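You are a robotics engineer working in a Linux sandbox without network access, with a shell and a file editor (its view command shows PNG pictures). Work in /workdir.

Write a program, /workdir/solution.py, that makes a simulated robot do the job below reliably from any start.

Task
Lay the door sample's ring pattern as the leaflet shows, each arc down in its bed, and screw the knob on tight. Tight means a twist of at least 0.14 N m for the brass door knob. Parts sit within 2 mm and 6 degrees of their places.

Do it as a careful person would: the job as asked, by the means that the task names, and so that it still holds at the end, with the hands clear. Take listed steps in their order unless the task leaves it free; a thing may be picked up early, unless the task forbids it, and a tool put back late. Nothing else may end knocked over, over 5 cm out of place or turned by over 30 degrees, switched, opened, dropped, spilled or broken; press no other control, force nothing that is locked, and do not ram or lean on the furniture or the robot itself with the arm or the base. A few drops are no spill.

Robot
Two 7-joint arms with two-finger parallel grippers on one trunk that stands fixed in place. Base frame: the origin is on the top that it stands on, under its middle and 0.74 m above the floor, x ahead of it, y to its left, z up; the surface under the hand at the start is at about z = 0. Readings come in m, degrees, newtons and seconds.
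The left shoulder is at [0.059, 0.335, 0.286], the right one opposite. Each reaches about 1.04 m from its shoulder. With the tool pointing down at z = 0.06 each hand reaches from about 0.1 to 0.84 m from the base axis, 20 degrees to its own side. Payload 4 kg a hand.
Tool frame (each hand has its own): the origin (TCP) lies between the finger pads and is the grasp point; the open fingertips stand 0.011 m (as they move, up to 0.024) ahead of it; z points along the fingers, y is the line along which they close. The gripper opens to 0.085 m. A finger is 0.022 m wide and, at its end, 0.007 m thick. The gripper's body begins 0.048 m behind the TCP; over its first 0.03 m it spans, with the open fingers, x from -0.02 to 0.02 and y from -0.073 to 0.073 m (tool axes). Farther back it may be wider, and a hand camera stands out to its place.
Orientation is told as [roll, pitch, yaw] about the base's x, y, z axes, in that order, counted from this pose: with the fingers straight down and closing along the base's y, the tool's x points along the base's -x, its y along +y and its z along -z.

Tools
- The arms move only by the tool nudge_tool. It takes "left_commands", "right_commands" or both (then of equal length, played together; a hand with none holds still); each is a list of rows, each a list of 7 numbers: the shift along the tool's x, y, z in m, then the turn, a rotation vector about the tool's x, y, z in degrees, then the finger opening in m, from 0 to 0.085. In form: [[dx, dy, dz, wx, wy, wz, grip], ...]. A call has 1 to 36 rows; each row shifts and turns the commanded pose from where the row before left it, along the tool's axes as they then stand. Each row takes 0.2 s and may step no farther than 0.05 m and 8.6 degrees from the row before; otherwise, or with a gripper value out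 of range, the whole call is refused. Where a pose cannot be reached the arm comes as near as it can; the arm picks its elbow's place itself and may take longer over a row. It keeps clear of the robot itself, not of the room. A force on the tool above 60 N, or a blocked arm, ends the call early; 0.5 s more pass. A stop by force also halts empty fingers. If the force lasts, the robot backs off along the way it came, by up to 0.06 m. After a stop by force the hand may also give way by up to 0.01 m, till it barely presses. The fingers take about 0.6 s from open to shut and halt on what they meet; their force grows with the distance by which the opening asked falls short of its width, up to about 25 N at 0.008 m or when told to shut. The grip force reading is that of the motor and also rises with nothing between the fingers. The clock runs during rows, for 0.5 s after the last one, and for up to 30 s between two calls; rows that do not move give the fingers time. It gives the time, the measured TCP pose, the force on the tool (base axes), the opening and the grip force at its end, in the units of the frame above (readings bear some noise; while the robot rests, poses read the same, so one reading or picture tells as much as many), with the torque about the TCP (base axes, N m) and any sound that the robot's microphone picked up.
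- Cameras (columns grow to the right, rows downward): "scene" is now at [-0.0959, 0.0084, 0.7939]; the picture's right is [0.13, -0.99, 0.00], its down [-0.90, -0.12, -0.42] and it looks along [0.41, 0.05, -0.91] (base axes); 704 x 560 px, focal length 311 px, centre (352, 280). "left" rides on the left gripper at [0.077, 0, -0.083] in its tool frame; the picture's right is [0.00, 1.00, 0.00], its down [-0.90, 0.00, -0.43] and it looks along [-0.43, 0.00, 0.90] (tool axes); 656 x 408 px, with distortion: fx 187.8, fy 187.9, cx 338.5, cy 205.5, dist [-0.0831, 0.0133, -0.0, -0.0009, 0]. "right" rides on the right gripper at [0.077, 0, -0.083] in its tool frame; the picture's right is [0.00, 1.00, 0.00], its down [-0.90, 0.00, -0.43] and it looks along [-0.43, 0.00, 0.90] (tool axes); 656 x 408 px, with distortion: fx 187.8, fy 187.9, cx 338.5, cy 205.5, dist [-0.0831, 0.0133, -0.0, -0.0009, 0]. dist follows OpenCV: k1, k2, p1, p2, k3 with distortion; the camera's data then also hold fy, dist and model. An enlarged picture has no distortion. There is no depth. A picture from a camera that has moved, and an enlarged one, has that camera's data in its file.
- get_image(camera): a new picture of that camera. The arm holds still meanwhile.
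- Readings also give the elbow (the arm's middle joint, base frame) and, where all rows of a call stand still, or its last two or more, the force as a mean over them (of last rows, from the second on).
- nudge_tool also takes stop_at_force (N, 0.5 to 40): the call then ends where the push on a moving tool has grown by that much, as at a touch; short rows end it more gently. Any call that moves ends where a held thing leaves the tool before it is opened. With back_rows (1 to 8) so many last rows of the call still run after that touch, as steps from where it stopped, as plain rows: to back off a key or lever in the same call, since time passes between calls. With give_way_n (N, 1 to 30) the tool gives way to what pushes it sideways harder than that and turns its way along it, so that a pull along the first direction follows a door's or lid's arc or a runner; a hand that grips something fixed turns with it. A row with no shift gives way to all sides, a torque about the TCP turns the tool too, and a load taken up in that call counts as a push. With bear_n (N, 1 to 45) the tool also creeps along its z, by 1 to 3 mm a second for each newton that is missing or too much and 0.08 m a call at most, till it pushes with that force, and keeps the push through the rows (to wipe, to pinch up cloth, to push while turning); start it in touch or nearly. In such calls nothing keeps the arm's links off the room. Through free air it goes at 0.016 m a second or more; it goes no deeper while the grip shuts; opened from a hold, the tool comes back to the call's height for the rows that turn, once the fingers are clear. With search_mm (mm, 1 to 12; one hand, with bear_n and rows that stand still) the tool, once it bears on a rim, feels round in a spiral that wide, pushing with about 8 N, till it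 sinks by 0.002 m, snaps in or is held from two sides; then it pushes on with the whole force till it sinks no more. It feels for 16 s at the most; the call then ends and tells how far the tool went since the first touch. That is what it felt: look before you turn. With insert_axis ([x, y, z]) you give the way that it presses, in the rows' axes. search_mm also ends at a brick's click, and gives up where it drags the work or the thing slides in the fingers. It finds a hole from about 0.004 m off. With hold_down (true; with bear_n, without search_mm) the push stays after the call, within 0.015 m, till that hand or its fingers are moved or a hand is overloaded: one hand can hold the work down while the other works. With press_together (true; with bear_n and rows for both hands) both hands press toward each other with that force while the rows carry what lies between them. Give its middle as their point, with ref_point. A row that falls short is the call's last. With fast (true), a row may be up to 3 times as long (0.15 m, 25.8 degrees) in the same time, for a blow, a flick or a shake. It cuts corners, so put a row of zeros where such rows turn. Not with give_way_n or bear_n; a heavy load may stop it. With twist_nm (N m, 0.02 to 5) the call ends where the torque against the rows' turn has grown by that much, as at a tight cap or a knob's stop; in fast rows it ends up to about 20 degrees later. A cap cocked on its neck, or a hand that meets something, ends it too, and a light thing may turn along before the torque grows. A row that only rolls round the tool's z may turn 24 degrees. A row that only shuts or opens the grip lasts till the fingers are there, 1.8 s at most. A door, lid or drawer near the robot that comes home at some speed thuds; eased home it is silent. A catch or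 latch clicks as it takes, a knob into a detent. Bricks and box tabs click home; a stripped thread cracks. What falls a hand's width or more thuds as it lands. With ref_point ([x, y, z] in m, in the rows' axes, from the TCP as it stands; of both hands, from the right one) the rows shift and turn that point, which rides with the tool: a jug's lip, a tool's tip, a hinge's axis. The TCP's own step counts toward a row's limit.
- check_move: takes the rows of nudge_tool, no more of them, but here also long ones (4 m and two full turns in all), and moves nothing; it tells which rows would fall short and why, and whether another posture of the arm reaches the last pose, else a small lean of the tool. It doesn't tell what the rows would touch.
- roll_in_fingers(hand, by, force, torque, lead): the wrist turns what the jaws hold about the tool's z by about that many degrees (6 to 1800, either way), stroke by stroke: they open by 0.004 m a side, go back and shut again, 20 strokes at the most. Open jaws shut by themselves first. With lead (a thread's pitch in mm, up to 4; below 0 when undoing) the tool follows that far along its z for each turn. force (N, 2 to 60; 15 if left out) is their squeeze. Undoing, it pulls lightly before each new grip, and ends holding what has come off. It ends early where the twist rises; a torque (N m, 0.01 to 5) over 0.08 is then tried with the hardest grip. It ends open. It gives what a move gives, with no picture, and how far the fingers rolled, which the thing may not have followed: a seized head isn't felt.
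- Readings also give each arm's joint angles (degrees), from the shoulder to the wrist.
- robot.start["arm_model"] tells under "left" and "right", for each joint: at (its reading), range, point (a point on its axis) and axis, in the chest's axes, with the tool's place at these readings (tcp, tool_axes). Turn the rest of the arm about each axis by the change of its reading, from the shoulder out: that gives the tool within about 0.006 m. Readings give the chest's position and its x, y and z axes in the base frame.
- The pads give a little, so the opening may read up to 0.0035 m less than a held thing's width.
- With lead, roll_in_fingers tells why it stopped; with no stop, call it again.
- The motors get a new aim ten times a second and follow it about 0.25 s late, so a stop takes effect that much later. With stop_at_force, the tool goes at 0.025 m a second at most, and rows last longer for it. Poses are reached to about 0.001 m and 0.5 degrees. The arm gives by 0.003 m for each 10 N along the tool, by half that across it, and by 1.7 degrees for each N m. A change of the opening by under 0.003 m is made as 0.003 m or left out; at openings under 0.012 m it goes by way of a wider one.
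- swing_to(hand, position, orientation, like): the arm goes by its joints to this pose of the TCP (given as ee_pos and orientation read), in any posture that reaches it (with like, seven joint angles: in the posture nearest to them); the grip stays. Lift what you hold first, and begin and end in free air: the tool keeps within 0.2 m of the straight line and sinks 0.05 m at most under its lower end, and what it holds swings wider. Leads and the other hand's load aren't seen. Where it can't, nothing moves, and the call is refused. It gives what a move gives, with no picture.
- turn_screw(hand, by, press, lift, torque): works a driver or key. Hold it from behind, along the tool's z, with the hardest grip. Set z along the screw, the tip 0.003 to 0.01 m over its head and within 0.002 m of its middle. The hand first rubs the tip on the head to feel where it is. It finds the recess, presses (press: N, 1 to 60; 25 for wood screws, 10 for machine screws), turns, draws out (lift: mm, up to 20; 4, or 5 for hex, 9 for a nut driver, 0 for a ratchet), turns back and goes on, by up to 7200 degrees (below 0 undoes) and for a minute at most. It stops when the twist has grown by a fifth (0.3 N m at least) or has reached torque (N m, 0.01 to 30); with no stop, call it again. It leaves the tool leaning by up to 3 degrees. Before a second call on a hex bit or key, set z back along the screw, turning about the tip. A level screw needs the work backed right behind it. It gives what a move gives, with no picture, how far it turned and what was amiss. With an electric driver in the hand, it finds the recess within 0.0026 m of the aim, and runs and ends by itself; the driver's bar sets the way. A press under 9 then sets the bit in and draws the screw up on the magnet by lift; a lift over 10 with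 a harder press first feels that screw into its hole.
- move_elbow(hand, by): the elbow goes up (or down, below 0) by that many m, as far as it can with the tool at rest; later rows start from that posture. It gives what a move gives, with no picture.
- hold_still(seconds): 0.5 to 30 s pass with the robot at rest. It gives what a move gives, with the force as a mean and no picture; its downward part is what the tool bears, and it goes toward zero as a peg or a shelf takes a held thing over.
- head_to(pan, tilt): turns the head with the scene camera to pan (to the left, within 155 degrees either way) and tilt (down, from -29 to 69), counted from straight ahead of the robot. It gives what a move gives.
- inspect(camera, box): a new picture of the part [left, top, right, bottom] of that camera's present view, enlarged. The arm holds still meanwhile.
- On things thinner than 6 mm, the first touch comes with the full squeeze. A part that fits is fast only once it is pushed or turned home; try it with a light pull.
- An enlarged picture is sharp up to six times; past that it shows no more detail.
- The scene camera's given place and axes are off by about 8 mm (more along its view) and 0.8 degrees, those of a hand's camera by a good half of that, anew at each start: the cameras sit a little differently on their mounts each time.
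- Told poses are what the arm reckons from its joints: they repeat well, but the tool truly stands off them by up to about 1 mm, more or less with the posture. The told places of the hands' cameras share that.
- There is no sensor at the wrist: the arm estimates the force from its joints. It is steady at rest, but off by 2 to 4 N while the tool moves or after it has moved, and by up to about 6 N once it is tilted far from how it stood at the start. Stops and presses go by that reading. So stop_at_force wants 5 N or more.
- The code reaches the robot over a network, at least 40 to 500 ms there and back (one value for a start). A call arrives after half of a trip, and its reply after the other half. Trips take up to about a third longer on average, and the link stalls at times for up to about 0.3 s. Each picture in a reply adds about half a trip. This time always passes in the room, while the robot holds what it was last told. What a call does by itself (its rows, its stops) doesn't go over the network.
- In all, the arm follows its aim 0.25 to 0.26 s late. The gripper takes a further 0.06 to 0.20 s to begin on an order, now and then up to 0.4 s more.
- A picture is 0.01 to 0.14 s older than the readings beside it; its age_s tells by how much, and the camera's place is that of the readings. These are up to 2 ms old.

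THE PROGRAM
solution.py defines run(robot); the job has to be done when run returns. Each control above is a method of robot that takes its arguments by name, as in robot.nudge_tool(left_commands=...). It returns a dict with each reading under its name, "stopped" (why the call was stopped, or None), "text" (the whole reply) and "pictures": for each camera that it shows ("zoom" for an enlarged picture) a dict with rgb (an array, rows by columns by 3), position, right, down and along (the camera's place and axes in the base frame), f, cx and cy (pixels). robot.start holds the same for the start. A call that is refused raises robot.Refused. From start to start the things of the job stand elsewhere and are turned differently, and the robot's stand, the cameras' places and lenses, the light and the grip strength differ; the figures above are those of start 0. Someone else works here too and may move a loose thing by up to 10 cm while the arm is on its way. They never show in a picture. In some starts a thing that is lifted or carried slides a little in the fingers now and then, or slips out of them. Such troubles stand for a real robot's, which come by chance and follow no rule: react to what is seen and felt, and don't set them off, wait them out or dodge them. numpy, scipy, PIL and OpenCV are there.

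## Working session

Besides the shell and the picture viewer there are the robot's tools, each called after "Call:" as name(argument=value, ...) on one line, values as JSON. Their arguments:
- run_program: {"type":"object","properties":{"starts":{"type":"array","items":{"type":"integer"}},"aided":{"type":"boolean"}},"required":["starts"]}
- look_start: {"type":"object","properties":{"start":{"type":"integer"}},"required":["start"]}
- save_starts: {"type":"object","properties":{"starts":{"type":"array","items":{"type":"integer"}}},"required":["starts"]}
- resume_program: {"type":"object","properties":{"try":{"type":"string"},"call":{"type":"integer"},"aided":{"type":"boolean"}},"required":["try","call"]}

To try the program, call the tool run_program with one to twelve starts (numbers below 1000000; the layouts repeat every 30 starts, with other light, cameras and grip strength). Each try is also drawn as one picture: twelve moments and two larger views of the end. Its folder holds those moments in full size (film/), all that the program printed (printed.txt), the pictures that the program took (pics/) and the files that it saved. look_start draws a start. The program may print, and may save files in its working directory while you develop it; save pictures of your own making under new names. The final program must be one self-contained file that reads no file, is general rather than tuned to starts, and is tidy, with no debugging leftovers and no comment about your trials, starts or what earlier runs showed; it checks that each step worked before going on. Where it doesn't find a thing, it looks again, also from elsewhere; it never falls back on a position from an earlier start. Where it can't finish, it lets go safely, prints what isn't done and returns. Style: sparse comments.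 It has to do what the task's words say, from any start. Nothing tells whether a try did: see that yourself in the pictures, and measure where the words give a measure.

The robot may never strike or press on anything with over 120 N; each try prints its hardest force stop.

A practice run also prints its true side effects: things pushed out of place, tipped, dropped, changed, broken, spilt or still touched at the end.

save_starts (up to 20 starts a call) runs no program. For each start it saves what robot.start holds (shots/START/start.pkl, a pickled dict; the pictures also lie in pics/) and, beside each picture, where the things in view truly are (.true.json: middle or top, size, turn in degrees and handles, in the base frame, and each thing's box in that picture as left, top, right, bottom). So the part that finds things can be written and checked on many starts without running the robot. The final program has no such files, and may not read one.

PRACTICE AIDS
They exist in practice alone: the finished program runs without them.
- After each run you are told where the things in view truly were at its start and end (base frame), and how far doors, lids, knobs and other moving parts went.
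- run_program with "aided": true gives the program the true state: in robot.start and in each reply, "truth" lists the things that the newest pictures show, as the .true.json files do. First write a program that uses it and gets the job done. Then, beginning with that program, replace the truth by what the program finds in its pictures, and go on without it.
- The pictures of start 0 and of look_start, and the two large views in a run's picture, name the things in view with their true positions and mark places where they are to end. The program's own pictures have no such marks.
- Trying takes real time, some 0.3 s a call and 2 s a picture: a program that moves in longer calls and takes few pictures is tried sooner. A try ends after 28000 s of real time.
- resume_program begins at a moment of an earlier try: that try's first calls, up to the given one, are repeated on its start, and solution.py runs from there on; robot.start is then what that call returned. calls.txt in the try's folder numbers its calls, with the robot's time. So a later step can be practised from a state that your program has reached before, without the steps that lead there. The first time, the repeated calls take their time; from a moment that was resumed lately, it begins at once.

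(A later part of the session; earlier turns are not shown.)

```bash
cd /workdir; cat src/d_motion.py src/e_rig.py src/f_plan.py
```

```text
WRIST, UPPER_ARM, FOREARM = 0.3095, 0.4208, 0.3143
JOINT_MARGIN = np.array([5, 5, 5, 8, 5, 4, 10]) * DEG
# Spheres round the gripper's body, camera and wrist in the tool's frame: x, y, z, radius.
HAND_BODY = np.array([(0, 0, -z, 0.042) for z in (0.09, 0.115, 0.14, 0.17)] + [(0, 0, -z, 0.05) for z in (0.2, 0.235, 0.27, 0.31)]
                     + [(0.08, 0, -0.102, 0.026), (0.055, 0.025, -0.155, 0.034), (0.055, -0.025, -0.155, 0.034), (-0.03, 0, -0.15, 0.035)])
MAST_BOXES = (((-0.048, -0.048, 0), (0.048, 0.048, 0.042)), ((-0.09, -0.027, 0), (0.069, 0.027, 0.101)))
MAST_ROD = (np.array([0, 0, 0.1]), np.array([-0.1, 0, 0.7]), 0.025)
DOOR_BOXES = (((-DOOR_HALF, -DOOR_HALF, 0), (DOOR_HALF, DOOR_HALF, DOOR_TOP)), ((-0.122, -0.122, 0), (0.122, 0.122, WALL_TOP)),
              ((-0.156, -0.046, 0), (0, 0.046, 0.012)), ((-0.012, -0.154, 0), (0.012, 0.154, 0.008)), ((-0.003, -0.003, 0), (0.003, 0.003, 0.031)))


class Arm:
    """Kinematics of one arm, for many postures at once."""

    def __init__(self, start, hand):
        model = start["arm_model"][hand]
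        chest = np.eye(4)
        chest[:3] = np.c_[np.transpose(start["chest axes"]), start["chest position"]]
        self.zero, self.limits = np.radians(model["at"]), np.radians(model["range"])
        self.points, axes = apply(chest, model["point"]), np.array(model["axis"]) @ chest[:3, :3].T
        self.axes = axes / np.linalg.norm(axes, axis=1, keepdims=True)
        self.tool = chest @ frame(model["tcp"], Rotation.from_matrix(np.transpose(model["tool_axes"])).as_rotvec())
        self.shoulder = np.r_[self.points[0, :2], self.points[1, 2]]

    def forward(self, postures):
        """Tool frames, and the places and axes of the joints."""
        postures = np.atleast_2d(postures)
        chain, points, axes = np.tile(np.eye(4), (len(postures), 1, 1)), [], []
        for point, axis, angles in zip(self.points, self.axes, (postures - self.zero).T):
            points.append(chain[:, :3, :3] @ point + chain[:, :3, 3])
            axes.append(chain[:, :3, :3] @ axis)
            link = np.tile(np.eye(4), (len(postures), 1, 1))
            link[:, :3, :3] = Rotation.from_rotvec(angles[:, None] * axis).as_matrix()
            link[:, :3, 3] = point - link[:, :3, :3] @ point
            chain = chain @ link
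        return chain @ self.tool, np.stack(points, 1), np.stack(axes, 1)

    def solve(self, poses, near=None):
        """Elbow-up postures for tool frames; rows of nan where there is none."""
        poses = np.reshape(poses, (-1, 4, 4))
        reach = poses[:, :3, 3] - WRIST * poses[:, :3, 2] - self.shoulder
        span = np.clip(np.linalg.norm(reach, axis=1), 0.2, 0.73)
        postures = np.zeros((len(poses), 7))
        postures[:, 0] = np.arctan2(reach[:, 1], reach[:, 0])
        postures[:, 1] = np.arctan2(np.hypot(*reach.T[:2]), reach[:, 2]) - np.arccos((UPPER_ARM ** 2 + span ** 2 - FOREARM ** 2) / (2 * UPPER_ARM * span))
        postures[:, 3] = np.arccos((span ** 2 - UPPER_ARM ** 2 - FOREARM ** 2) / (2 * UPPER_ARM * FOREARM))
        postures[:, 5] = 45 * DEG
        if near is not None:
            postures[:] = near
        free = [0, 1, 3, 4, 5, 6]
        for _ in range(30):
            tools, points, axes = self.forward(postures)
            turn = Rotation.from_matrix(poses[:, :3, :3] @ tools[:, :3, :3].transpose(0, 2, 1)).as_rotvec()
            miss = np.c_[poses[:, :3, 3] - tools[:, :3, 3], 0.3 * turn]
            slopes = np.concatenate([np.cross(axes, tools[:, None, :3, 3] - points), 0.3 * axes], 2)[:, free]
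            step = np.linalg.solve(slopes @ slopes.transpose(0, 2, 1) + 1e-4 * np.eye(6), slopes @ miss[..., None])[..., 0]
            postures[:, free] += step / np.maximum(1, abs(step).max(1, keepdims=True) / 0.5)
        postures = (postures + np.pi) % (2 * np.pi) - np.pi
        postures[(np.linalg.norm(miss, axis=1) > 0.001) | ~self.allows(postures)] = np.nan
        return postures

    def allows(self, postures):
        margins = np.c_[JOINT_MARGIN, JOINT_MARGIN]
        margins[3] = (18 * DEG, 1.5 * DEG)
        return ((postures > self.limits[:, 0] + margins[:, 0]) & (postures < self.limits[:, 1] - margins[:, 1])).all(-1)

    def rods(self, posture):
        """The arm as rods (start, end, radius): column, upper arm, forearm and hand."""
        tools, points, _ = self.forward(posture)
        return [(self.shoulder * (1, 1, 0), self.shoulder, 0.05), (self.shoulder, points[0, 3], 0.06),
                (points[0, 3], points[0, 5], 0.055), (points[0, 5], apply(tools[0], (0, 0, -0.07)), 0.1)]


def hand_spheres(opening, held=None):
    """Centres and radii that outline the hand and what it holds, in the tool's frame."""
    ribs = finger_ribs(opening)
    ribs = np.concatenate([ribs[:, :-1] * (1 - share) + ribs[:, 1:] * share for share in (0, 1 / 3, 2 / 3)] + [ribs[:, -1:]], 1)
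    skin = np.vstack([(ribs[:, :, :2] * (1 - share) + ribs[:, :, 2:] * share).reshape(-1, 3) for share in np.linspace(0, 1, 5)])
    skin = skin if held is None else np.vstack([skin, np.unique(held.points(), axis=0)])
    return np.vstack([skin, HAND_BODY[:, :3]]), np.r_[np.zeros(len(skin)), HAND_BODY[:, 3]]


class Room:
    """What is known of the table: the door, the leaflet, the loose parts and the parts laid so far."""

    def __init__(self):
        self.door = self.leaflet = None
        self.loose, self.laid = [], []

    def on_table(self, point, margin=0.0):
        return margin - 0.06 < point[0] < 0.78 - margin and abs(point[1] - self.door[1, 3]) < TABLE_HALF - margin

    def fixture_distance(self, points):
        """Distance from all that a hand has to keep well clear of."""
        gaps = [box_distance(points, *box) - 0.006 for box in MAST_BOXES] + [rod_distance(points, *MAST_ROD) - 0.015]
        if self.door is not None:
            gaps += [TABLE_HALF + 0.1 - abs(points[:, 1] - self.door[1, 3]), 0.87 - points[:, 0]]
        if self.leaflet is not None:
            x, y, z = local(self.leaflet, points).T
            front = (LEAFLET_LEAN * z - x) / np.hypot(1, LEAFLET_LEAN)
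            gaps.append(outside(np.c_[np.maximum(front, x - LEAFLET_DEPTH), abs(y) - LEAFLET_HALF - 0.005, z - LEAFLET_TOP]) - 0.005)
        return np.min(gaps, axis=0)

    def low_distance(self, points, ignore=()):
        """Distance from the door and the parts."""
        gaps = [part.distance(points) for part in self.loose + self.laid if part not in ignore]
        if self.door is not None:
            gaps += [box_distance(local(self.door, points), *box) for box in DOOR_BOXES]
        return np.min(gaps + [np.ones(len(points))], axis=0)

    def clearance(self, arm, postures, opening, rods, held=None, ignore=()):
        """The least free distance of the arm and its load in each posture; rods are those of the other arm."""
        tools, joints, _ = arm.forward(postures)
        centres, radii = hand_spheres(opening, held)
        hand = centres @ tools[:, :3, :3].transpose(0, 2, 1) + tools[:, None, :3, 3]
        shares = np.linspace(0.2, 1, 5)[:, None]
        links = np.concatenate([joints[:, None, a] * (1 - shares) + joints[:, None, b] * shares for a, b in ((1, 3), (3, 5))], 1)
        points, radii = np.concatenate([hand, links], 1), np.r_[radii, np.full(10, 0.055)]
        gaps = self.fixture_distance(points.reshape(-1, 3)).reshape(points.shape[:2])
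        gaps = np.min([gaps, points[..., 2]] + [rod_distance(points, *rod) - 0.02 for rod in rods], axis=0)
        gaps[:, :-10] = np.minimum(gaps[:, :-10], rod_distance(hand, arm.shoulder * (1, 1, 0), arm.shoulder, 0.058))
        low = points[..., 2] - radii < 0.08
        gaps[low] = np.minimum(gaps[low], self.low_distance(points[low], ignore))
        return (gaps - radii).min(1)


def sweep(postures, step=2.5 * DEG):
    """Postures at small steps along straight joint moves through the given ones."""
    legs = [np.linspace(a, b, 2 + int((abs(b - a) * (2, 2, 1, 2, 1, 1, 0.4)).max() / step)) for a, b in zip(postures[:-1], postures[1:])]
    return np.vstack(legs)


def find_route(arm, start, goal, clearance):
    """Postures that lead from start to goal by straight joint moves in free air, or None."""
    needed = min(0.01, clearance(np.array([start, goal])).min() - 0.001)
    random = np.random.default_rng(0)
    routes = []
    for trial in range(400):
        count = 0 if trial == 0 else 1 + trial % 2
        spread = min(1.0, 0.15 + trial / 150)
        vias = start + np.sort(random.random((count, 1)), axis=0) * (goal - start)
        detour = random.normal(size=(count, 7)) * spread * np.array([20, 20, 0, 25, 0, 0, 50]) * DEG
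        detour[:, 5] = -detour[:, 1] - detour[:, 3]
        if not arm.allows(vias + detour).all():
            continue
        route = [start, *(vias + detour), goal]
        postures = sweep(route)
        if clearance(postures[::4]).min() >= needed and clearance(postures).min() >= needed:
            routes.append((len(postures) + 300 * arm.forward(postures)[0][:, 2, 3].max(), route[1:]))
            if trial == 0 or len(routes) == 6:
                break
    return min(routes, key=lambda entry: entry[0])[1] if routes else None


class Trouble(Exception):
    """A step didn't work; it may be tried another way."""


REST = np.array([0, -15, 0, 70, 0, 60, 0]) * DEG
OVERLOOK = np.array([0, -10, 0, 80, 0, 110, 0]) * DEG
BALL = np.array([v for v in itertools.product((-1, 0, 1), repeat=3) if any(v)])
BALL = 1.08 * BALL / np.linalg.norm(BALL, axis=1, keepdims=True)


def other(hand):
    return HANDS[1 - HANDS.index(hand)]


class Rig:
    """The robot's moves and pictures, in terms of frames."""

    def __init__(self, robot, room):
        self.robot, self.room, self.reading = robot, room, robot.start
        self.arms = {hand: Arm(robot.start, hand) for hand in HANDS}
        self.aim = {hand: self.tool(hand) for hand in HANDS}
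        self.opening = dict.fromkeys(HANDS, 0.085)
        self.held = dict.fromkeys(HANDS)
        self.lenses = robot.start["pictures"]
        self.mounts = {camera: np.eye(4) for camera in ("scene", *HANDS)}
        self.eyes = {hand: np.linalg.inv(self.tool(hand)) @ camera_frame(self.lenses[hand]) for hand in HANDS}

    def tool(self, hand):
        turn = Rotation.from_euler("xyz", self.reading[f"{hand}_orientation"], degrees=True)
        return frame(self.reading[f"{hand}_ee_pos"], turn.as_rotvec()) @ DOWN

    def posture(self, hand):
        return np.radians(self.reading[f"{hand}_joint angles"])

    def width(self, hand):
        return self.reading[f"{hand}_gripper_width"]

    def call(self, control, **arguments):
        try:
            self.reading = getattr(self.robot, control)(**arguments)
        except self.robot.Refused as refusal:
            raise Trouble(f"{control} was refused: {refusal}") from None
        return self.reading["stopped"]

    def rows(self, hand, start, goal, step=0.02):
        """Rows that lead the tool along a straight line."""
        way = between(start, goal)
        count = int(min(36, max(np.linalg.norm(way[:3]) / step, np.linalg.norm(way[3:]) / (6 * DEG)) + 1))
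        shifts = Rotation.from_rotvec(-np.arange(count)[:, None] * way[3:] / count).apply(way[:3] / count)
        return [[*shift.tolist(), *(way[3:] / count / DEG).tolist(), float(self.opening[hand])] for shift in shifts]

    def move(self, hand, goal, step=0.02, **options):
        """Go straight to a frame; gives the reason if the move was stopped."""
        stopped = self.call("nudge_tool", **{f"{hand}_commands": self.rows(hand, self.aim[hand], goal, step)}, **options)
        arrived = not stopped and np.linalg.norm(between(goal, self.tool(hand))[:3]) < 0.003
        self.aim[hand] = goal if arrived else self.tool(hand)
        return stopped

    def grip(self, hand, opening):
        self.opening[hand] = opening
        self.call("nudge_tool", **{f"{hand}_commands": [[0.0] * 6 + [float(opening)]]})

    def clearance(self, hand, postures, opening=None, held=None, ignore=(), other_posture=None):
        rods = self.arms[other(hand)].rods(self.posture(other(hand)) if other_posture is None else other_posture)
        return self.room.clearance(self.arms[hand], postures, self.opening[hand] if opening is None else opening, rods, held, ignore)

    def swing(self, hand, posture, pose=None):
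        pose = self.arms[hand].forward(posture)[0][0] if pose is None else pose
        orientation = Rotation.from_matrix((pose @ DOWN)[:3, :3]).as_euler("xyz", degrees=True)
        stopped = self.call("swing_to", hand=hand, position=pose[:3, 3].tolist(), orientation=orientation.tolist(), like=(posture / DEG).tolist())
        self.aim[hand] = self.tool(hand) if stopped else pose
        if stopped:
            raise Trouble(f"the {hand} arm was stopped: {stopped}")

    def travel(self, hand, posture, pose=None):
        """Take the arm through free air to a posture, whose exact tool frame may be given."""
        start, held = self.posture(hand), self.held[hand]
        if pose is None and abs(posture - start).max() < 4 * DEG:
            return
        opening = self.width(hand) if held else None
        route = find_route(self.arms[hand], start, posture, lambda postures: self.clearance(hand, postures, opening, held))
        if route is None:
            raise Trouble(f"no free way for the {hand} arm")
        stops = []
        for a, b in zip([start] + route, route):
            stops += list(np.linspace(a, b, 2 + int(abs(b - a)[:6].max() / (50 * DEG)))[1:])
        for stop in stops[:-1]:
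            self.swing(hand, stop)
        self.swing(hand, posture, pose)

    def picture(self, camera, box, distance=1.0):
        """An enlarged view, with the robot and the leaflet marked as hidden."""
        zoom = self.robot.inspect(camera=camera, box=[float(edge) for edge in box])["pictures"]["zoom"]
        view = View(camera, zoom, self.mounts[camera], distance)
        for hand in HANDS:
            tool, ribs = self.tool(hand), finger_ribs(self.width(hand))
            view.blockers += [apply(tool, np.vstack(pair)) for finger in ribs for pair in zip(finger[:-1], finger[1:])]
            view.blockers += [apply(tool, sphere[:3]) + BALL * sphere[3] for sphere in HAND_BODY if hand != camera]
        rods = [rod for hand in HANDS for rod in self.arms[hand].rods(self.posture(hand))[:3]] + [MAST_ROD]
        view.blockers += [np.vstack([start + BALL * radius, end + BALL * radius]) for start, end, radius in rods]
        view.blockers += [np.array(list(itertools.product(*zip(*box)))) for box in MAST_BOXES]
        view.hide()
        return view

    def look(self, hand, points):
        """A view from a hand's camera, enlarged to show these points."""
        lens = self.lenses[hand]
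        rays = local(self.tool(hand) @ self.eyes[hand] @ self.mounts[hand], points)
        distance = max(0.05, rays[:, 2].mean())
        rays = np.clip(rays[:, :2] / np.maximum(rays[:, 2:], 1e-3), (-1.3, -1.1), (1.3, 1.1))
        square = (rays ** 2).sum(1, keepdims=True)
        pixels = rays * (1 + lens["dist"][0] * square + lens["dist"][1] * square ** 2) * lens["f"] + (lens["cx"], lens["cy"])
        size = np.array(lens["rgb"].shape[1::-1])
        half = np.maximum(np.ptp(pixels, axis=0) / 2, size / 12)
        middle = np.clip((pixels.min(0) + pixels.max(0)) / 2, half, size - half)
        return self.picture(hand, np.r_[np.maximum(middle - half, 0), np.minimum(middle + half, size)], distance)


PAD_HALF, BED_GRIP, TABLE_GRIP = 0.011, 0.0075, 0.0105
CARRY, LOOK_BACK, NEAR_BACK = 0.05, 0.10, 0.035


@dataclass(eq=False)
class Way:
    """How to take a part; hold is the tool's frame in the part's. With rest, it goes there instead of its place."""
    hand: str
    hold: np.ndarray
    width: float
    opening: float
    cost: float
    rest: np.ndarray = None


def raised(pose, height):
    return flat(z=height) @ pose


def backed(pose, distance):
    return pose @ flat(z=-distance)


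def grip_width(kind):
    """The opening at which flat pads hold the part."""
    if kind == "knob":
        return KNOB_WIDTH
    inner = ARCS[kind][0] - ARC_WIDTH / 2
    return ARC_WIDTH + inner - np.sqrt(inner ** 2 - PAD_HALF ** 2)


def pinch(spot, width, depth, pitch):
    """The tool's frame for pads that reach so deep under a spot, leaning by pitch about their closing line."""
    anchor = -PAD_HALF * np.clip(pitch / (45 * DEG), -1, 1)
    sunk = (PAD_HALF - abs(anchor)) * abs(np.sin(pitch)) - depth
    return spot @ flat(z=sunk) @ DOWN @ frame(turn=(0, pitch, 0)) @ frame((-anchor, 0, -fingertip(width)))


def holds(kind, seating):
    """Ways to hold a part as (tool's frame in the part's, width, cost); with seating, only those fit to seat it."""
    width = grip_width(kind)
    for pitch in np.radians([0] if seating else [0, 15, -15, 25, -25, 35, -35, 45, -45, 55, -55]):
        cost = abs(pitch) / (15 * DEG)
        if kind == "knob":
            for yaw in range(0, 360, 15):
                yield flat(z=-0.008, yaw=yaw * DEG) @ DOWN @ frame(turn=(0, pitch, 0)) @ flat(z=0.01 - fingertip(width)), width, cost
            continue
        radius, half = ARCS[kind]
        depths = [(BED_GRIP, 0)] if seating else [(TABLE_GRIP, 0)] if pitch else [(TABLE_GRIP, 0), (0.0055, 1.5)]
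        for along, flip, (depth, extra) in itertools.product(np.linspace(-1, 1, 7) * (half * DEG * radius - 0.014), (90, -90), depths):
            spot = flat(-radius, yaw=along / radius) @ flat(radius - (width - ARC_WIDTH) / 2, yaw=flip * DEG)
            yield pinch(spot, width, depth, pitch), width, cost + extra + abs(along) / 0.02
        if kind == "corner" and not seating:
            x, y, _ = arc_line(kind, ARC_WIDTH / 2, 2)[0][1]
            for shift, flip in itertools.product((0, 0.005, -0.005), (0, np.pi)):
                yield pinch(flat(x + shift, yaw=flip), 2 * y, TABLE_GRIP, pitch), 2 * y, cost + 3 + 100 * abs(shift)


class Planner:
    def __init__(self, rig):
        self.rig, self.room, self.failed = rig, rig.room, []

    def effort(self, hand, tools, opening, ignore, seat=False):
        """What it costs to work with the tool at these frames (inf if it can't), and the postures."""
        arm, tools = self.rig.arms[hand], np.reshape(tools, (-1, 4, 4))
        stages = np.stack([tools, raised(tools, CARRY), backed(tools, NEAR_BACK), backed(tools, 0.07 if seat else LOOK_BACK)], 1)
        postures = arm.solve(stages).reshape(-1, 4, 7)
        costs = np.full(len(tools), np.inf)
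        valid = np.nan_to_num(np.ptp(postures, axis=1), nan=np.inf).max(1) < 40 * DEG
        if not valid.any():
            return costs, postures[:, 0]
        gaps = self.rig.clearance(hand, postures[valid].reshape(-1, 7), opening, ignore=ignore, other_posture=REST).reshape(-1, 4)
        elbow, wrist = postures[valid, 0, 3] / DEG, abs(postures[valid, 0, 5]) / DEG
        costs[valid] = (np.maximum(0, 0.006 - gaps[:, 0]) * (0 if seat else 500) + np.maximum(0, 0.015 - gaps[:, 1:].min(1)) * 100
                        + np.maximum(0, 40 - elbow) / 20 + np.maximum(0, 20 - wrist) / 10
                        + np.where((gaps[:, 0] > 0.0005) & (gaps[:, 1:].min(1) > 0.003), 0, np.inf))
        for failed_hand, failed in self.failed:
            costs += 2.0 * (failed_hand == hand) * (abs(tools - failed).max((1, 2)) < 0.05)
        return costs, postures[:, 0]

    def takes(self, hand, part, seating):
        """The ways in which a hand can take the part, each with its posture."""
        frames, widths, costs = map(np.array, zip(*holds(part.kind, seating)))
        level = abs((part.pose @ frames)[:, 2, 1]) < 0.3
        ways = []
        for width, (play, extra) in itertools.product(np.unique(widths[level]), ((0.012, 0.0), (0.005, 1.0))):
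            some = level & (widths == width)
            efforts, postures = self.effort(hand, part.pose @ frames[some], width + play, [part])
            ways += [(Way(hand, hold, width, width + play, cost + extra), posture)
                     for hold, cost, posture in zip(frames[some], costs[some] + efforts, postures) if np.isfinite(cost)]
        return ways

    def seats(self, hand, goal, frames):
        """What it costs to bring a part to its place with each hold, and the postures there."""
        return self.effort(hand, goal.pose @ np.array(frames), grip_width(goal.kind) + 0.005, [], seat=True)

    def direct(self, part, goal):
        """The best way to take the part straight to its place, or None."""
        ways = []
        for hand in HANDS if part.kind != "knob" or part.pose[2, 2] > 0.9 else ():
            options = self.takes(hand, part, True)
            if not options:
                continue
            for (way, start), cost, end in zip(options, *self.seats(hand, goal, [way.hold for way, _ in options])):
                way.cost += cost + 0.3 * abs(end[6] - start[6]) / np.pi + 0.5 * (abs(self.rig.posture(hand) - REST).max() < 0.1)
                ways += [way] if np.isfinite(way.cost) else []
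        return min(ways, key=lambda way: way.cost, default=None)

    def free_poses(self, part):
        """Frames at which the part could lie on the table, clear of everything."""
        poses = np.array([flat(x, y + self.room.door[1, 3], part.height, yaw * DEG) for x in np.arange(0.13, 0.62, 0.035)
                          for y in np.arange(-0.525, 0.53, 0.035) for yaw in range(0, 360, 45)])
        points = (local(part.pose, part.core())[::2] @ poses[:, :3, :3].transpose(0, 2, 1) + poses[:, None, :3, 3]).reshape(-1, 3)
        gaps = np.minimum(self.room.low_distance(points, [part]), self.room.fixture_distance(points) - 0.03).reshape(len(poses), -1).min(1)
        return poses[gaps > 0.032], gaps[gaps > 0.032]

    def relay(self, part, goal):
        """A way to lay the part on a free spot from which a hand can take it to its place, or None."""
        plain = [hold for hold, _, cost in holds(part.kind, True) if cost < 0.01]
        plain = plain[::max(1, len(plain) // 2)]
        poses, gaps = self.free_poses(part)
        costs = np.full(len(poses), np.inf)
        for hand in HANDS:
            reach = np.linalg.norm(poses[:, :2, 3] - self.rig.arms[hand].shoulder[:2], axis=1)
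            costs = np.minimum(costs, np.where(abs(reach - 0.47) < 0.18, self.seats(hand, goal, plain)[0].min() + 5 * abs(reach - 0.47), np.inf))
        costs += 3 * np.linalg.norm(poses[:, :3, 3] - part.place, axis=1) + 50 * np.maximum(0, 0.055 - gaps)
        order = np.argsort(costs)[:np.isfinite(costs).sum()]
        options = sorted((way for hand in HANDS for way, _ in self.takes(hand, part, False)), key=lambda way: way.cost)
        for way in options[:12]:
            for batch in np.array_split(order, 1 + len(order) // 150):
                total = costs[batch] + self.effort(way.hand, poses[batch] @ way.hold, way.opening, [part])[0]
                for index in batch[np.argsort(total)[:min(3, np.isfinite(total).sum())]]:
                    if self.direct(part.at(poses[index]), goal):
                        way.rest = poses[index]
                        return way
        return None
```

```bash
cd /workdir; cat src/g_job.py dev/hook.py dev/x2.py dev/lib.py dev/show.py dev/t13.py
```

```text
class Lookout:
    """Keeps the room up to date from the cameras."""

    def __init__(self, rig):
        self.rig, self.room = rig, rig.room

    def scene(self, pan, tilt):
        self.rig.call("head_to", pan=pan, tilt=tilt)
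        lens = self.rig.lenses["scene"]
        middle = np.array([lens["cx"], lens["cy"]])
        return self.rig.picture("scene", np.r_[middle * (1 - lens["f"] / 640), middle * (1 + lens["f"] / 640)])

    def find_fixtures(self):
        """Find the door and the leaflet; gives the view and the door as seen in it."""
        for hand in HANDS:
            self.rig.travel(hand, OVERLOOK)
        bases = [flat(0.35, 0, z, yaw * DEG) for yaw in range(-45, 45, 5) for z in (-0.02, 0, 0.02)]
        for pan, tilt in ((0, 58), (20, 54), (-20, 54), (0, 48), (0, 66)):
            view = self.scene(pan, tilt)
            door = find_door(view, bases, 0.33)
            leaflet = None if door is None else find_leaflet(view, flat(door[0, 3] + 0.2, door[1, 3]))
            if leaflet is not None:
                door = face_name_plate(view, door)
                self.room.door, self.room.leaflet = flat(*door[:2, 3], 0, yaw_of(door)), leaflet
                return view, np.linalg.inv(view.pose) @ door
        raise Trouble("the door and its leaflet weren't found")

    def sight_door(self, hand):
        """Look at the door from three sides; gives each view with the door as seen in it."""
        rig, door, sightings = self.rig, self.room.door, []
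        rig.travel(other(hand), REST)
        poses = [door @ flat(z=0.13, yaw=yaw * DEG) @ DOWN @ flat(-0.03) for yaw in range(0, 360, 45)]
        spots = [(posture, pose) for posture, pose in zip(rig.arms[hand].solve(poses), poses)
                 if np.isfinite(posture).all() and rig.clearance(hand, posture)[0] > 0.02]
        for twist in np.radians([-90, 0, 90, 135, 45, -45]):
            if len(sightings) == 3 or not spots:
                break
            rig.travel(hand, *spots.pop(np.argmin([abs(posture[6] - twist) for posture, _ in spots])))
            view = rig.look(hand, apply(door, spokes(np.arange(8) * np.pi / 4) * 0.135 + (0, 0, DOOR_TOP)))
            seen = find_door(view, [raised(door, z) for z in np.linspace(-0.03, 0.03, 16)], 0.05)
            if seen is not None:
                sightings.append((view, np.linalg.inv(view.pose) @ seen))
        if len(sightings) < 2:
            raise Trouble(f"the {hand} camera didn't make out the door")
        return sightings

    def get_bearings(self):
        """Find everything, and calibrate the cameras on the door."""
        sightings = [self.find_fixtures()]
        views = [sightings[0][0]] + self.overlook(0)
        for hand in HANDS:
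            sightings += self.sight_door(hand)
        self.room.door, self.rig.mounts = calibrate(sightings, self.room.door)
        for view in views:
            view.mount = self.rig.mounts[view.camera]
            view.hide()
        self.find_leaflet_again(views[0])
        self.room.loose = distinct([part for view in views for part in self.find_parts(view)])

    def find_leaflet_again(self, view):
        leaflet = find_leaflet(view, self.room.leaflet)
        if leaflet is not None:
            self.room.leaflet = leaflet

    def overlook(self, number):
        """Views of the whole table; each number stands for other viewpoints."""
        swivel, lean = ((0, 0), (30, 15), (-15, 30), (55, 5))[number % 4]
        views = []
        for hand, side in zip(HANDS, (1, -1)):
            try:
                self.rig.travel(hand, OVERLOOK + np.radians([side * swivel, lean, 0, -lean, 0, 0, 0]))
            except Trouble:
                continue
        for hand, side in zip(HANDS, (1, -1)):
            for xs in ((0.0, 0.34), (0.26, 0.62 + lean / 200)):
                views.append(self.rig.look(hand, [(x, self.room.door[1, 3] + side * y, 0) for x in xs for y in (0.02, TABLE_HALF)]))
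        return views + [self.scene(pan, 54) for pan in (30, -30)]

    def survey(self, number):
        views = self.overlook(number) + [self.scene(0, 58)]
        self.find_leaflet_again(views[-1])
        self.room.loose = distinct([part for view in views for part in self.find_parts(view)])

    def find_parts(self, view):
        """The parts that lie on the table in a view."""
        def wanted(point):
            return self.room.on_table(point) and abs(local(self.room.door, point)[:2]).max() > DOOR_HALF

        view.hide([apply(self.room.leaflet @ flat(0.004), leaflet_corners())])
        return find_arcs(view, wanted) + find_knobs(view, wanted)

    def notice(self, view):
        """Bring the loose parts up to date with a close view."""
        found = self.find_parts(view)
        for part in self.room.loose:
            if any(new.distance(part.core()).min() < 0 for new in found):
                continue
            fitted, _, seen = fit_part(view, part, ON_TABLE, (0.004, 0.002))
            if seen.mean() < 0.4:
                found.append(part)
            elif fitted.score > 0.6:
                found.append(fitted)
        self.room.loose = found

    def look_at(self, hand, part, margin):
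        """Look at a loose part again; gives it as it now lies, or None if it isn't where it was."""
        self.notice(self.rig.look(hand, surroundings(part, margin)))
        for seen in self.room.loose:
            if seen.name == part.name and departure(part, seen) < 0.012:
                return seen.at(flat(*seen.place, yaw_of(part.pose))) if part.kind == "knob" else seen
        return None


def surroundings(part, margin):
    return (part.core()[:, None] + BALL * (margin, margin, 0.01) + (0, 0, 0.005)).reshape(-1, 3)


def departure(part, moved):
    """How far a part has moved, at the most."""
    return np.linalg.norm(moved.core() - part.core(), axis=1).max()


class Job:
    def __init__(self, robot):
        self.room = Room()
        self.rig = Rig(robot, self.room)
        self.lookout, self.planner = Lookout(self.rig), Planner(self.rig)

    def go(self, hand, pose):
        posture = self.rig.arms[hand].solve(pose)[0]
        if not np.isfinite(posture).all():
            raise Trouble(f"out of the {hand} arm's reach")
        self.rig.travel(hand, posture, pose)

    def carried(self, hand):
        return self.rig.held[hand].at(self.rig.tool(hand) @ self.rig.held[hand].pose)

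    def take(self, part, way):
        """Pick the part up; gives False if it has been moved."""
        rig, hand = self.rig, way.hand
        rig.travel(other(hand), REST)
        rig.grip(hand, way.opening)
        self.go(hand, backed(part.pose @ way.hold, LOOK_BACK))
        seen = self.lookout.look_at(hand, part, 0.06)
        if seen:
            rig.move(hand, backed(seen.pose @ way.hold, NEAR_BACK))
            seen = self.lookout.look_at(hand, seen, 0.03)
        if not seen:
            rig.move(hand, backed(part.pose @ way.hold, LOOK_BACK))
            self.lookout.notice(rig.look(hand, surroundings(part, 0.16)))
            return False
        grasp = seen.pose @ way.hold
        rig.move(hand, backed(grasp, 0.016))
        if rig.move(hand, grasp, stop_at_force=10):
            raise Trouble(f"the fingers met something beside the {part.name}")
        note('down', mm(grasp, rig.tool(hand)))
        rig.grip(hand, 0.0)
        note('width', part.name, way.width, rig.width(hand), rig.reading[hand + '_finger_force'], 'moved', round(departure(part, seen), 4))
        if not -0.006 < rig.width(hand) - way.width < 0.003:
            raise Trouble(f"the fingers didn't close on the {part.name}")
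        self.room.loose = [loose for loose in self.room.loose if loose.distance(seen.core()).min() > 0]
        view = rig.look(hand, surroundings(seen, 0.015))
        gripped = fit_part(view, seen, ON_TABLE, (0.004, 0.002, 0.001))[0]
        note('gripped', round(gripped.score, 2), mm(seen.pose, gripped.pose))
        rig.held[hand] = gripped.at(np.linalg.inv(rig.tool(hand)) @ gripped.pose)
        rig.move(hand, raised(rig.aim[hand], max(0.02, CARRY - seen.place[2] + seen.height)))
        return True

    def let_go(self, hand):
        rig = self.rig
        rig.grip(hand, rig.width(hand) + 0.008)
        rig.held[hand] = None

    def put_down(self, hand, pose):
        rig, part = self.rig, self.rig.held[hand]
        tool = pose @ np.linalg.inv(part.pose)
        self.go(hand, raised(tool, CARRY))
        rig.move(hand, raised(tool, 0.008))
        rig.move(hand, tool, stop_at_force=8)
        self.room.loose.append(part.at(pose))
        self.let_go(hand)
        rig.move(hand, backed(rig.aim[hand], LOOK_BACK))
        self.lookout.notice(rig.look(hand, surroundings(part.at(pose), 0.05)))

    def locate_door(self, view, covers):
        view.hide([piece for part in covers + self.room.laid for piece in part.slices()])
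        door, fits, seen = fit(view, self.room.door, [WALLS, RIM], (0.001, 0.001, 0.0005, 0.002, 0.002, 0.003), (0.002, 0.0015))
        note('  door', fits.sum(), seen.sum(), mm(self.room.door, door))
        view.hide()
        return door

    def line_up(self, hand, goal):
        """Look at the held part over its place; gives the tool's frame that would seat it."""
        rig, part = self.rig, self.carried(hand)
        view = rig.look(hand, np.vstack([surroundings(part, 0.012), surroundings(goal, 0.035)]))
        fitted, fits, seen = fit_part(view, part, (0.002, 0.002, 0.001, 0.02, 0.02, 0.03), (0.003, 0.0015, 0.001))
        note('  held', round(fitted.score, 2), [int(fits[s].sum()) for s in ARC_SIDES], mm(part.pose, fitted.pose))
        rig.held[hand] = part.at(np.linalg.inv(rig.tool(hand)) @ fitted.pose)
        door = self.locate_door(view, [fitted])
        return door @ np.linalg.inv(self.room.door) @ goal.pose @ np.linalg.inv(rig.held[hand].pose)

    def lay(self, hand, bed):
        rig = self.rig
        self.go(hand, raised(bed.pose @ np.linalg.inv(rig.held[hand].pose), CARRY - BED_FLOOR))
        rig.move(hand, raised(self.line_up(hand, bed), 0.011))
        note('  low', mm(rig.aim[hand], rig.tool(hand)))
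        seat = self.line_up(hand, bed)
        stopped = rig.move(hand, raised(seat, -0.0005), stop_at_force=8)
        note('  seat', bool(stopped), mm(seat, rig.tool(hand)), rig.reading[hand + '_wrist_force'])
        self.let_go(hand)
        rig.move(hand, raised(rig.aim[hand], 0.06))
        view = rig.look(hand, surroundings(bed, 0.04))
        door = self.locate_door(view, [bed])
        there = bed.at(door @ np.linalg.inv(self.room.door) @ bed.pose)
        fitted, fits, seen = fit_part(view, there, ON_TABLE, (0.003, 0.0015))
        note('  laid', round(fitted.score, 2), mm(there.pose, fitted.pose), arc_colour(view, fitted))
        self.room.laid.append(bed)

    def fetch(self, goal):
        """Get a part for this place into a hand that can bring it there; gives the hand."""
        for attempt in range(8):
            parts = [part for part in self.room.loose if part.name == goal.name]
            if not parts:
                self.lookout.survey(attempt)
                continue
            ways = [(way, part) for part in parts for way in [self.planner.direct(part, goal)] if way]
            ways = ways or [(way, part) for part in parts for way in [self.planner.relay(part, goal)] if way]
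            if not ways:
                raise Trouble(f"no way to take the {goal.name}")
            way, part = min(ways, key=lambda entry: entry[0].cost)
            note('==', part.name, way.hand, round(way.cost, 1), 'direct' if way.rest is None else 'relay', round(tilt_of(way.hold) / DEG), self.rig.reading['t'])
            if not self.take(part, way):
                note('moved')
                continue
            if way.rest is None:
                return way.hand
            self.put_down(way.hand, way.rest)
        raise Trouble(f"the {goal.name} wasn't found")


import pickle as _pickle
LOG=[]
class Spy:
    def __init__(s,robot): s.robot=robot;s.start=robot.start;s.Refused=robot.Refused;s.last=robot.start;s.zoom=None
    def __getattr__(s,n):
        def f(**k):
            r=getattr(s.robot,n)(**k)
            if n=='inspect': s.zoom=r
            elif n!='check_move': s.last=r
            return r
        return f
_picture=Rig.picture
def _pic(rig,camera,box,distance=1.0):
    v=_picture(rig,camera,box,distance);z=dict(rig.robot.zoom['pictures']['zoom'])
    z['rgb']=cv2.imencode('.png',z['rgb'])[1]
    import inspect as _i
    LOG.append(dict(h=camera,dist=distance,pic=z,mount=v.mount,tint=v.tint,blockers=[np.float32(b) for b in v.blockers],tag='/'.join(f.function for f in _i.stack(0)[1:5]),truth=rig.robot.zoom.get('truth'),
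      r={k:x for k,x in rig.reading.items() if k not in('pictures','truth','text','arm_model')},door=rig.room.door,leaflet=rig.room.leaflet,
      held=[(p.kind,p.colour,p.pose) for p in [rig.held.get(camera)] if p],laid=[(p.kind,p.colour,p.pose) for p in rig.room.laid],loose=[(p.kind,p.colour,p.pose) for p in rig.room.loose]))
    return v
Rig.picture=_pic
def save(**k): _pickle.dump(dict(log=LOG,**k),open('log.pkl','wb'))
def mm(a,b): return ' '.join('%.1f'%x for x in between(a,b)*np.r_[[1e3]*3,[1/DEG]*3])
NOTES=open('notes.txt','w')
def note(*a): print(*a,'#%d'%len(LOG),file=NOTES,flush=True)
def run(robot):
    import traceback
    job=Job(Spy(robot))
    try:
        job.lookout.get_bearings()
        print(len(job.room.loose))
        for bed in sum(beds(),[]):
            bed=bed.at(job.room.door@bed.pose)
            job.lay(job.fetch(bed),bed)
    except Exception: print(traceback.format_exc()[-900:])
    save(door=job.room.door,mounts=job.rig.mounts,leaflet=job.room.leaflet)
import glob,pickle,json,numpy as np,cv2,time
from mont import mont
def load(*names):
    g={'__name__':'sol'};import types,sys
    m=types.ModuleType('sol');sys.modules['sol']=m
    for n in names or sorted(glob.glob('/workdir/src/[a-g]_*.py')):
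        exec(compile(open(n).read(),n,'exec'),m.__dict__)
    return m
def truth(s):
    T={}
    for c in ['scene','left','right']:
        for t in json.load(open(f'/workdir/shots/{s%30}/pics/000_{c}.true.json'))['things']: T[(t['name'],tuple(t['centre']))]=t
    return list(T.values())
def draw(S,v,rgb,parts,scale=1):
    im=cv2.resize(rgb,None,fx=scale,fy=scale,interpolation=cv2.INTER_CUBIC)
    for p in parts:
        e=S.knob_edges() if p.kind=='knob' else S.arc_edges(p.kind)
        for u in v.project(S.apply(p.pose,e[0])): cv2.circle(im,tuple((((u+.5)*scale-.5)*16).astype(int)),10,(255,0,0),-1,cv2.LINE_AA,4)
    return im
def logof(run):
    L=pickle.load(open(sorted(glob.glob(glob.glob(f'/workdir/runs/{run}*')[0]+'/log*.pkl'))[-1],'rb'))
    for l in L['log']: l['pic']['rgb']=cv2.imdecode(l['pic']['rgb'],1)
    return L
def view(S,l,mounts=None):
    v=S.View(l['h'],l['pic'],l['mount'] if mounts is None else mounts.get(l['h'],np.eye(4)),l.get('dist',1.0));v.blockers=l['blockers'];v.tint=l['tint'];v.hide();return v
def mm(S,a,b): return (S.between(a,b)*np.r_[[1e3]*3,[1/S.DEG]*3]).round(1)
def dots(v,rgb,P,ok=None,scale=1,col=(255,0,0)):
    im=cv2.resize(rgb,None,fx=scale,fy=scale,interpolation=cv2.INTER_CUBIC) if scale!=1 else rgb.copy()
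    scale=im.shape[1]/v.hidden.shape[1]
    for i,u in enumerate(v.project(P)):
        if abs(u).max()<5000: cv2.circle(im,tuple((((u+.5)*scale-.5)*16).astype(int)),12,col if ok is None or not ok[i] else (0,255,0),-1,cv2.LINE_AA,4)
    return im
def part_of(S,t):
    if 'knob' in t['name']: return S.Part('knob','brass',S.flat(*t['centre'][:2],S.KNOB_HEIGHT))
    c,k,_=t['name'].split();off=(S.arc_edges(k,clear=0)[0][:,0].min()+.0075)/2
    return S.Part(k,c,S.flat(*t['centre'][:2],t['centre'][2]+.007,(t['yaw']+90)*S.DEG)@S.flat(-off))
import types
def world(S,s,door):
    D=S.DEG;st=pickle.load(open(f'/workdir/shots/{s}/start.pkl','rb'));T=truth(s);room=S.Room()
    rig=S.Rig(types.SimpleNamespace(start=st),room);P=S.Planner(rig)
    t=[t for t in T if 'leaf' in t['name']][0];room.leaflet=S.flat(*t['centre'][:2],0,(t['yaw']+90)*D)@S.flat(-.0965)
    room.door=S.flat(*door);room.loose=[part_of(S,t) for t in T if 'leaf' not in t['name']]
    return room,rig,P
def plot(S,room,centre,half=.15,px=420):
    im=np.full((px,px,3),255,np.uint8);f=lambda P:np.int32((px/2-(np.asarray(P)[:,1::-1]-centre[::-1])/half*px/2))
    cv2.fillConvexPoly(im,f(S.apply(room.door,[(a*.13,b*.13,0) for a,b in((1,1),(1,-1),(-1,-1),(-1,1))])),(90,160,90))
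    cv2.fillConvexPoly(im,f(S.apply(room.door,[(a,b*.046,0) for a,b in((-.13,1),(-.13,-1),(-.156,-1),(-.156,1))])),(200,160,90))
    cv2.fillConvexPoly(im,f(S.apply(room.door,[(a*.012,b*.154,0) for a,b in((1,1),(1,-1),(-1,-1),(-1,1))])),(120,120,120))
    cv2.fillConvexPoly(im,cv2.convexHull(f(S.apply(room.leaflet,S.leaflet_corners()))),(200,200,200))
    for p in room.loose:
        for q in p.slices(): cv2.fillConvexPoly(im,cv2.convexHull(f(q)),(0,0,200))
    for c in((0,0),(.06,.33),(.06,-.33)): cv2.circle(im,tuple(f([c])[0].tolist()),int(.047/half*px/2),(0,0,0),-1)
    cv2.rectangle(im,(0,0),(px-1,px-1),(0,0,0));return im
from lib import *
import sys
S=load();L=logof(sys.argv[1]);ims=[]
for i in map(int,sys.argv[2:]):
    l=L['log'][i];v=view(S,l);im=l['pic']['rgb'].copy();print(i,l['h'],l['tag'],round(l['pic']['f']))
    c,_=cv2.findContours(cv2.resize(v.hidden,im.shape[1::-1]),cv2.RETR_LIST,cv2.CHAIN_APPROX_NONE);cv2.drawContours(im,c,-1,(255,0,255),1)
    E=lambda k:(S.knob_edges() if k=='knob' else S.arc_edges(k))[0]
    for k,c,p in l['loose']+l['laid']: im=dots(v,im,S.apply(p,E(k)))
    for k,c,p in l['held']:
        rig=types.SimpleNamespace(reading=l['r']);im=dots(v,im,S.apply(S.Rig.tool(rig,l['h'])@p,E(k)),col=(0,255,255))
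    ims.append(im)
mont(ims,'../v/a.png',cols=min(3,len(ims)))
from lib import *
from scipy.optimize import least_squares
import sys
S=load();D=S.DEG;L=logof('013');G=L['log']
for style in ('first','strongest'):
  for name,c,idx in (('gold middle',(.44,-.44),(21,22,23,24)),('teal inner',(.325,-.38),(25,26,27)),('cream corner',(.475,.25),(28,29,30)),('gold outer',(.34,.27),(31,32,33))):
    k,col,P=min(G[idx[0]]['loose'],key=lambda p:np.linalg.norm(p[2][:2,3]-c));R,half=S.ARCS[k];V=[]
    for i in idx: G[i]['dist']=.145;V.append(view(S,G[i]))
    x=np.zeros(3*len(V)+4);end=np.zeros(104,bool);end[40:52]=end[92:]=1;side=np.where(np.arange(104)<52,-1,1)
    E=S.arc_edges(k)
    def model(x,j):
        p=P@S.flat(x[4+3*j]/1e3,x[5+3*j]/1e3,0,x[6+3*j]*D);ray=S.local(p,V[j].pose[:3,3])-E[0];t=(ray*E[1]).sum(1)/ray[:,2]
        o=np.where(end,x[0],np.where(side<0,x[1],x[2]))-x[3]*np.interp(t,(-.1,.2),(0,1))
        return S.apply(p,E[0]+E[1]*o[:,None]/1e3),E[1]@p[:3,:3].T
    for span in (.004,.003,.002,.0015):
        obs=[S.find_edges(v,*model(x,j),span,style if span<.003 else 'first') for j,v in enumerate(V)]
        f=lambda x:np.concatenate([(((v.ground(o[0],.014)-model(x,j)[0])*model(x,j)[1]).sum(1)*1e3)[o[2]] for j,(v,o) in enumerate(zip(V,obs))])
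        r=least_squares(f,x,loss='soft_l1',f_scale=.3);x=r.x
    X=x[4:].reshape(-1,3);print(style,name,'end,in,out,facing',x[:4].round(2),'mad',np.median(abs(r.fun)).round(2),'sd',X.std(0).round(2))
```

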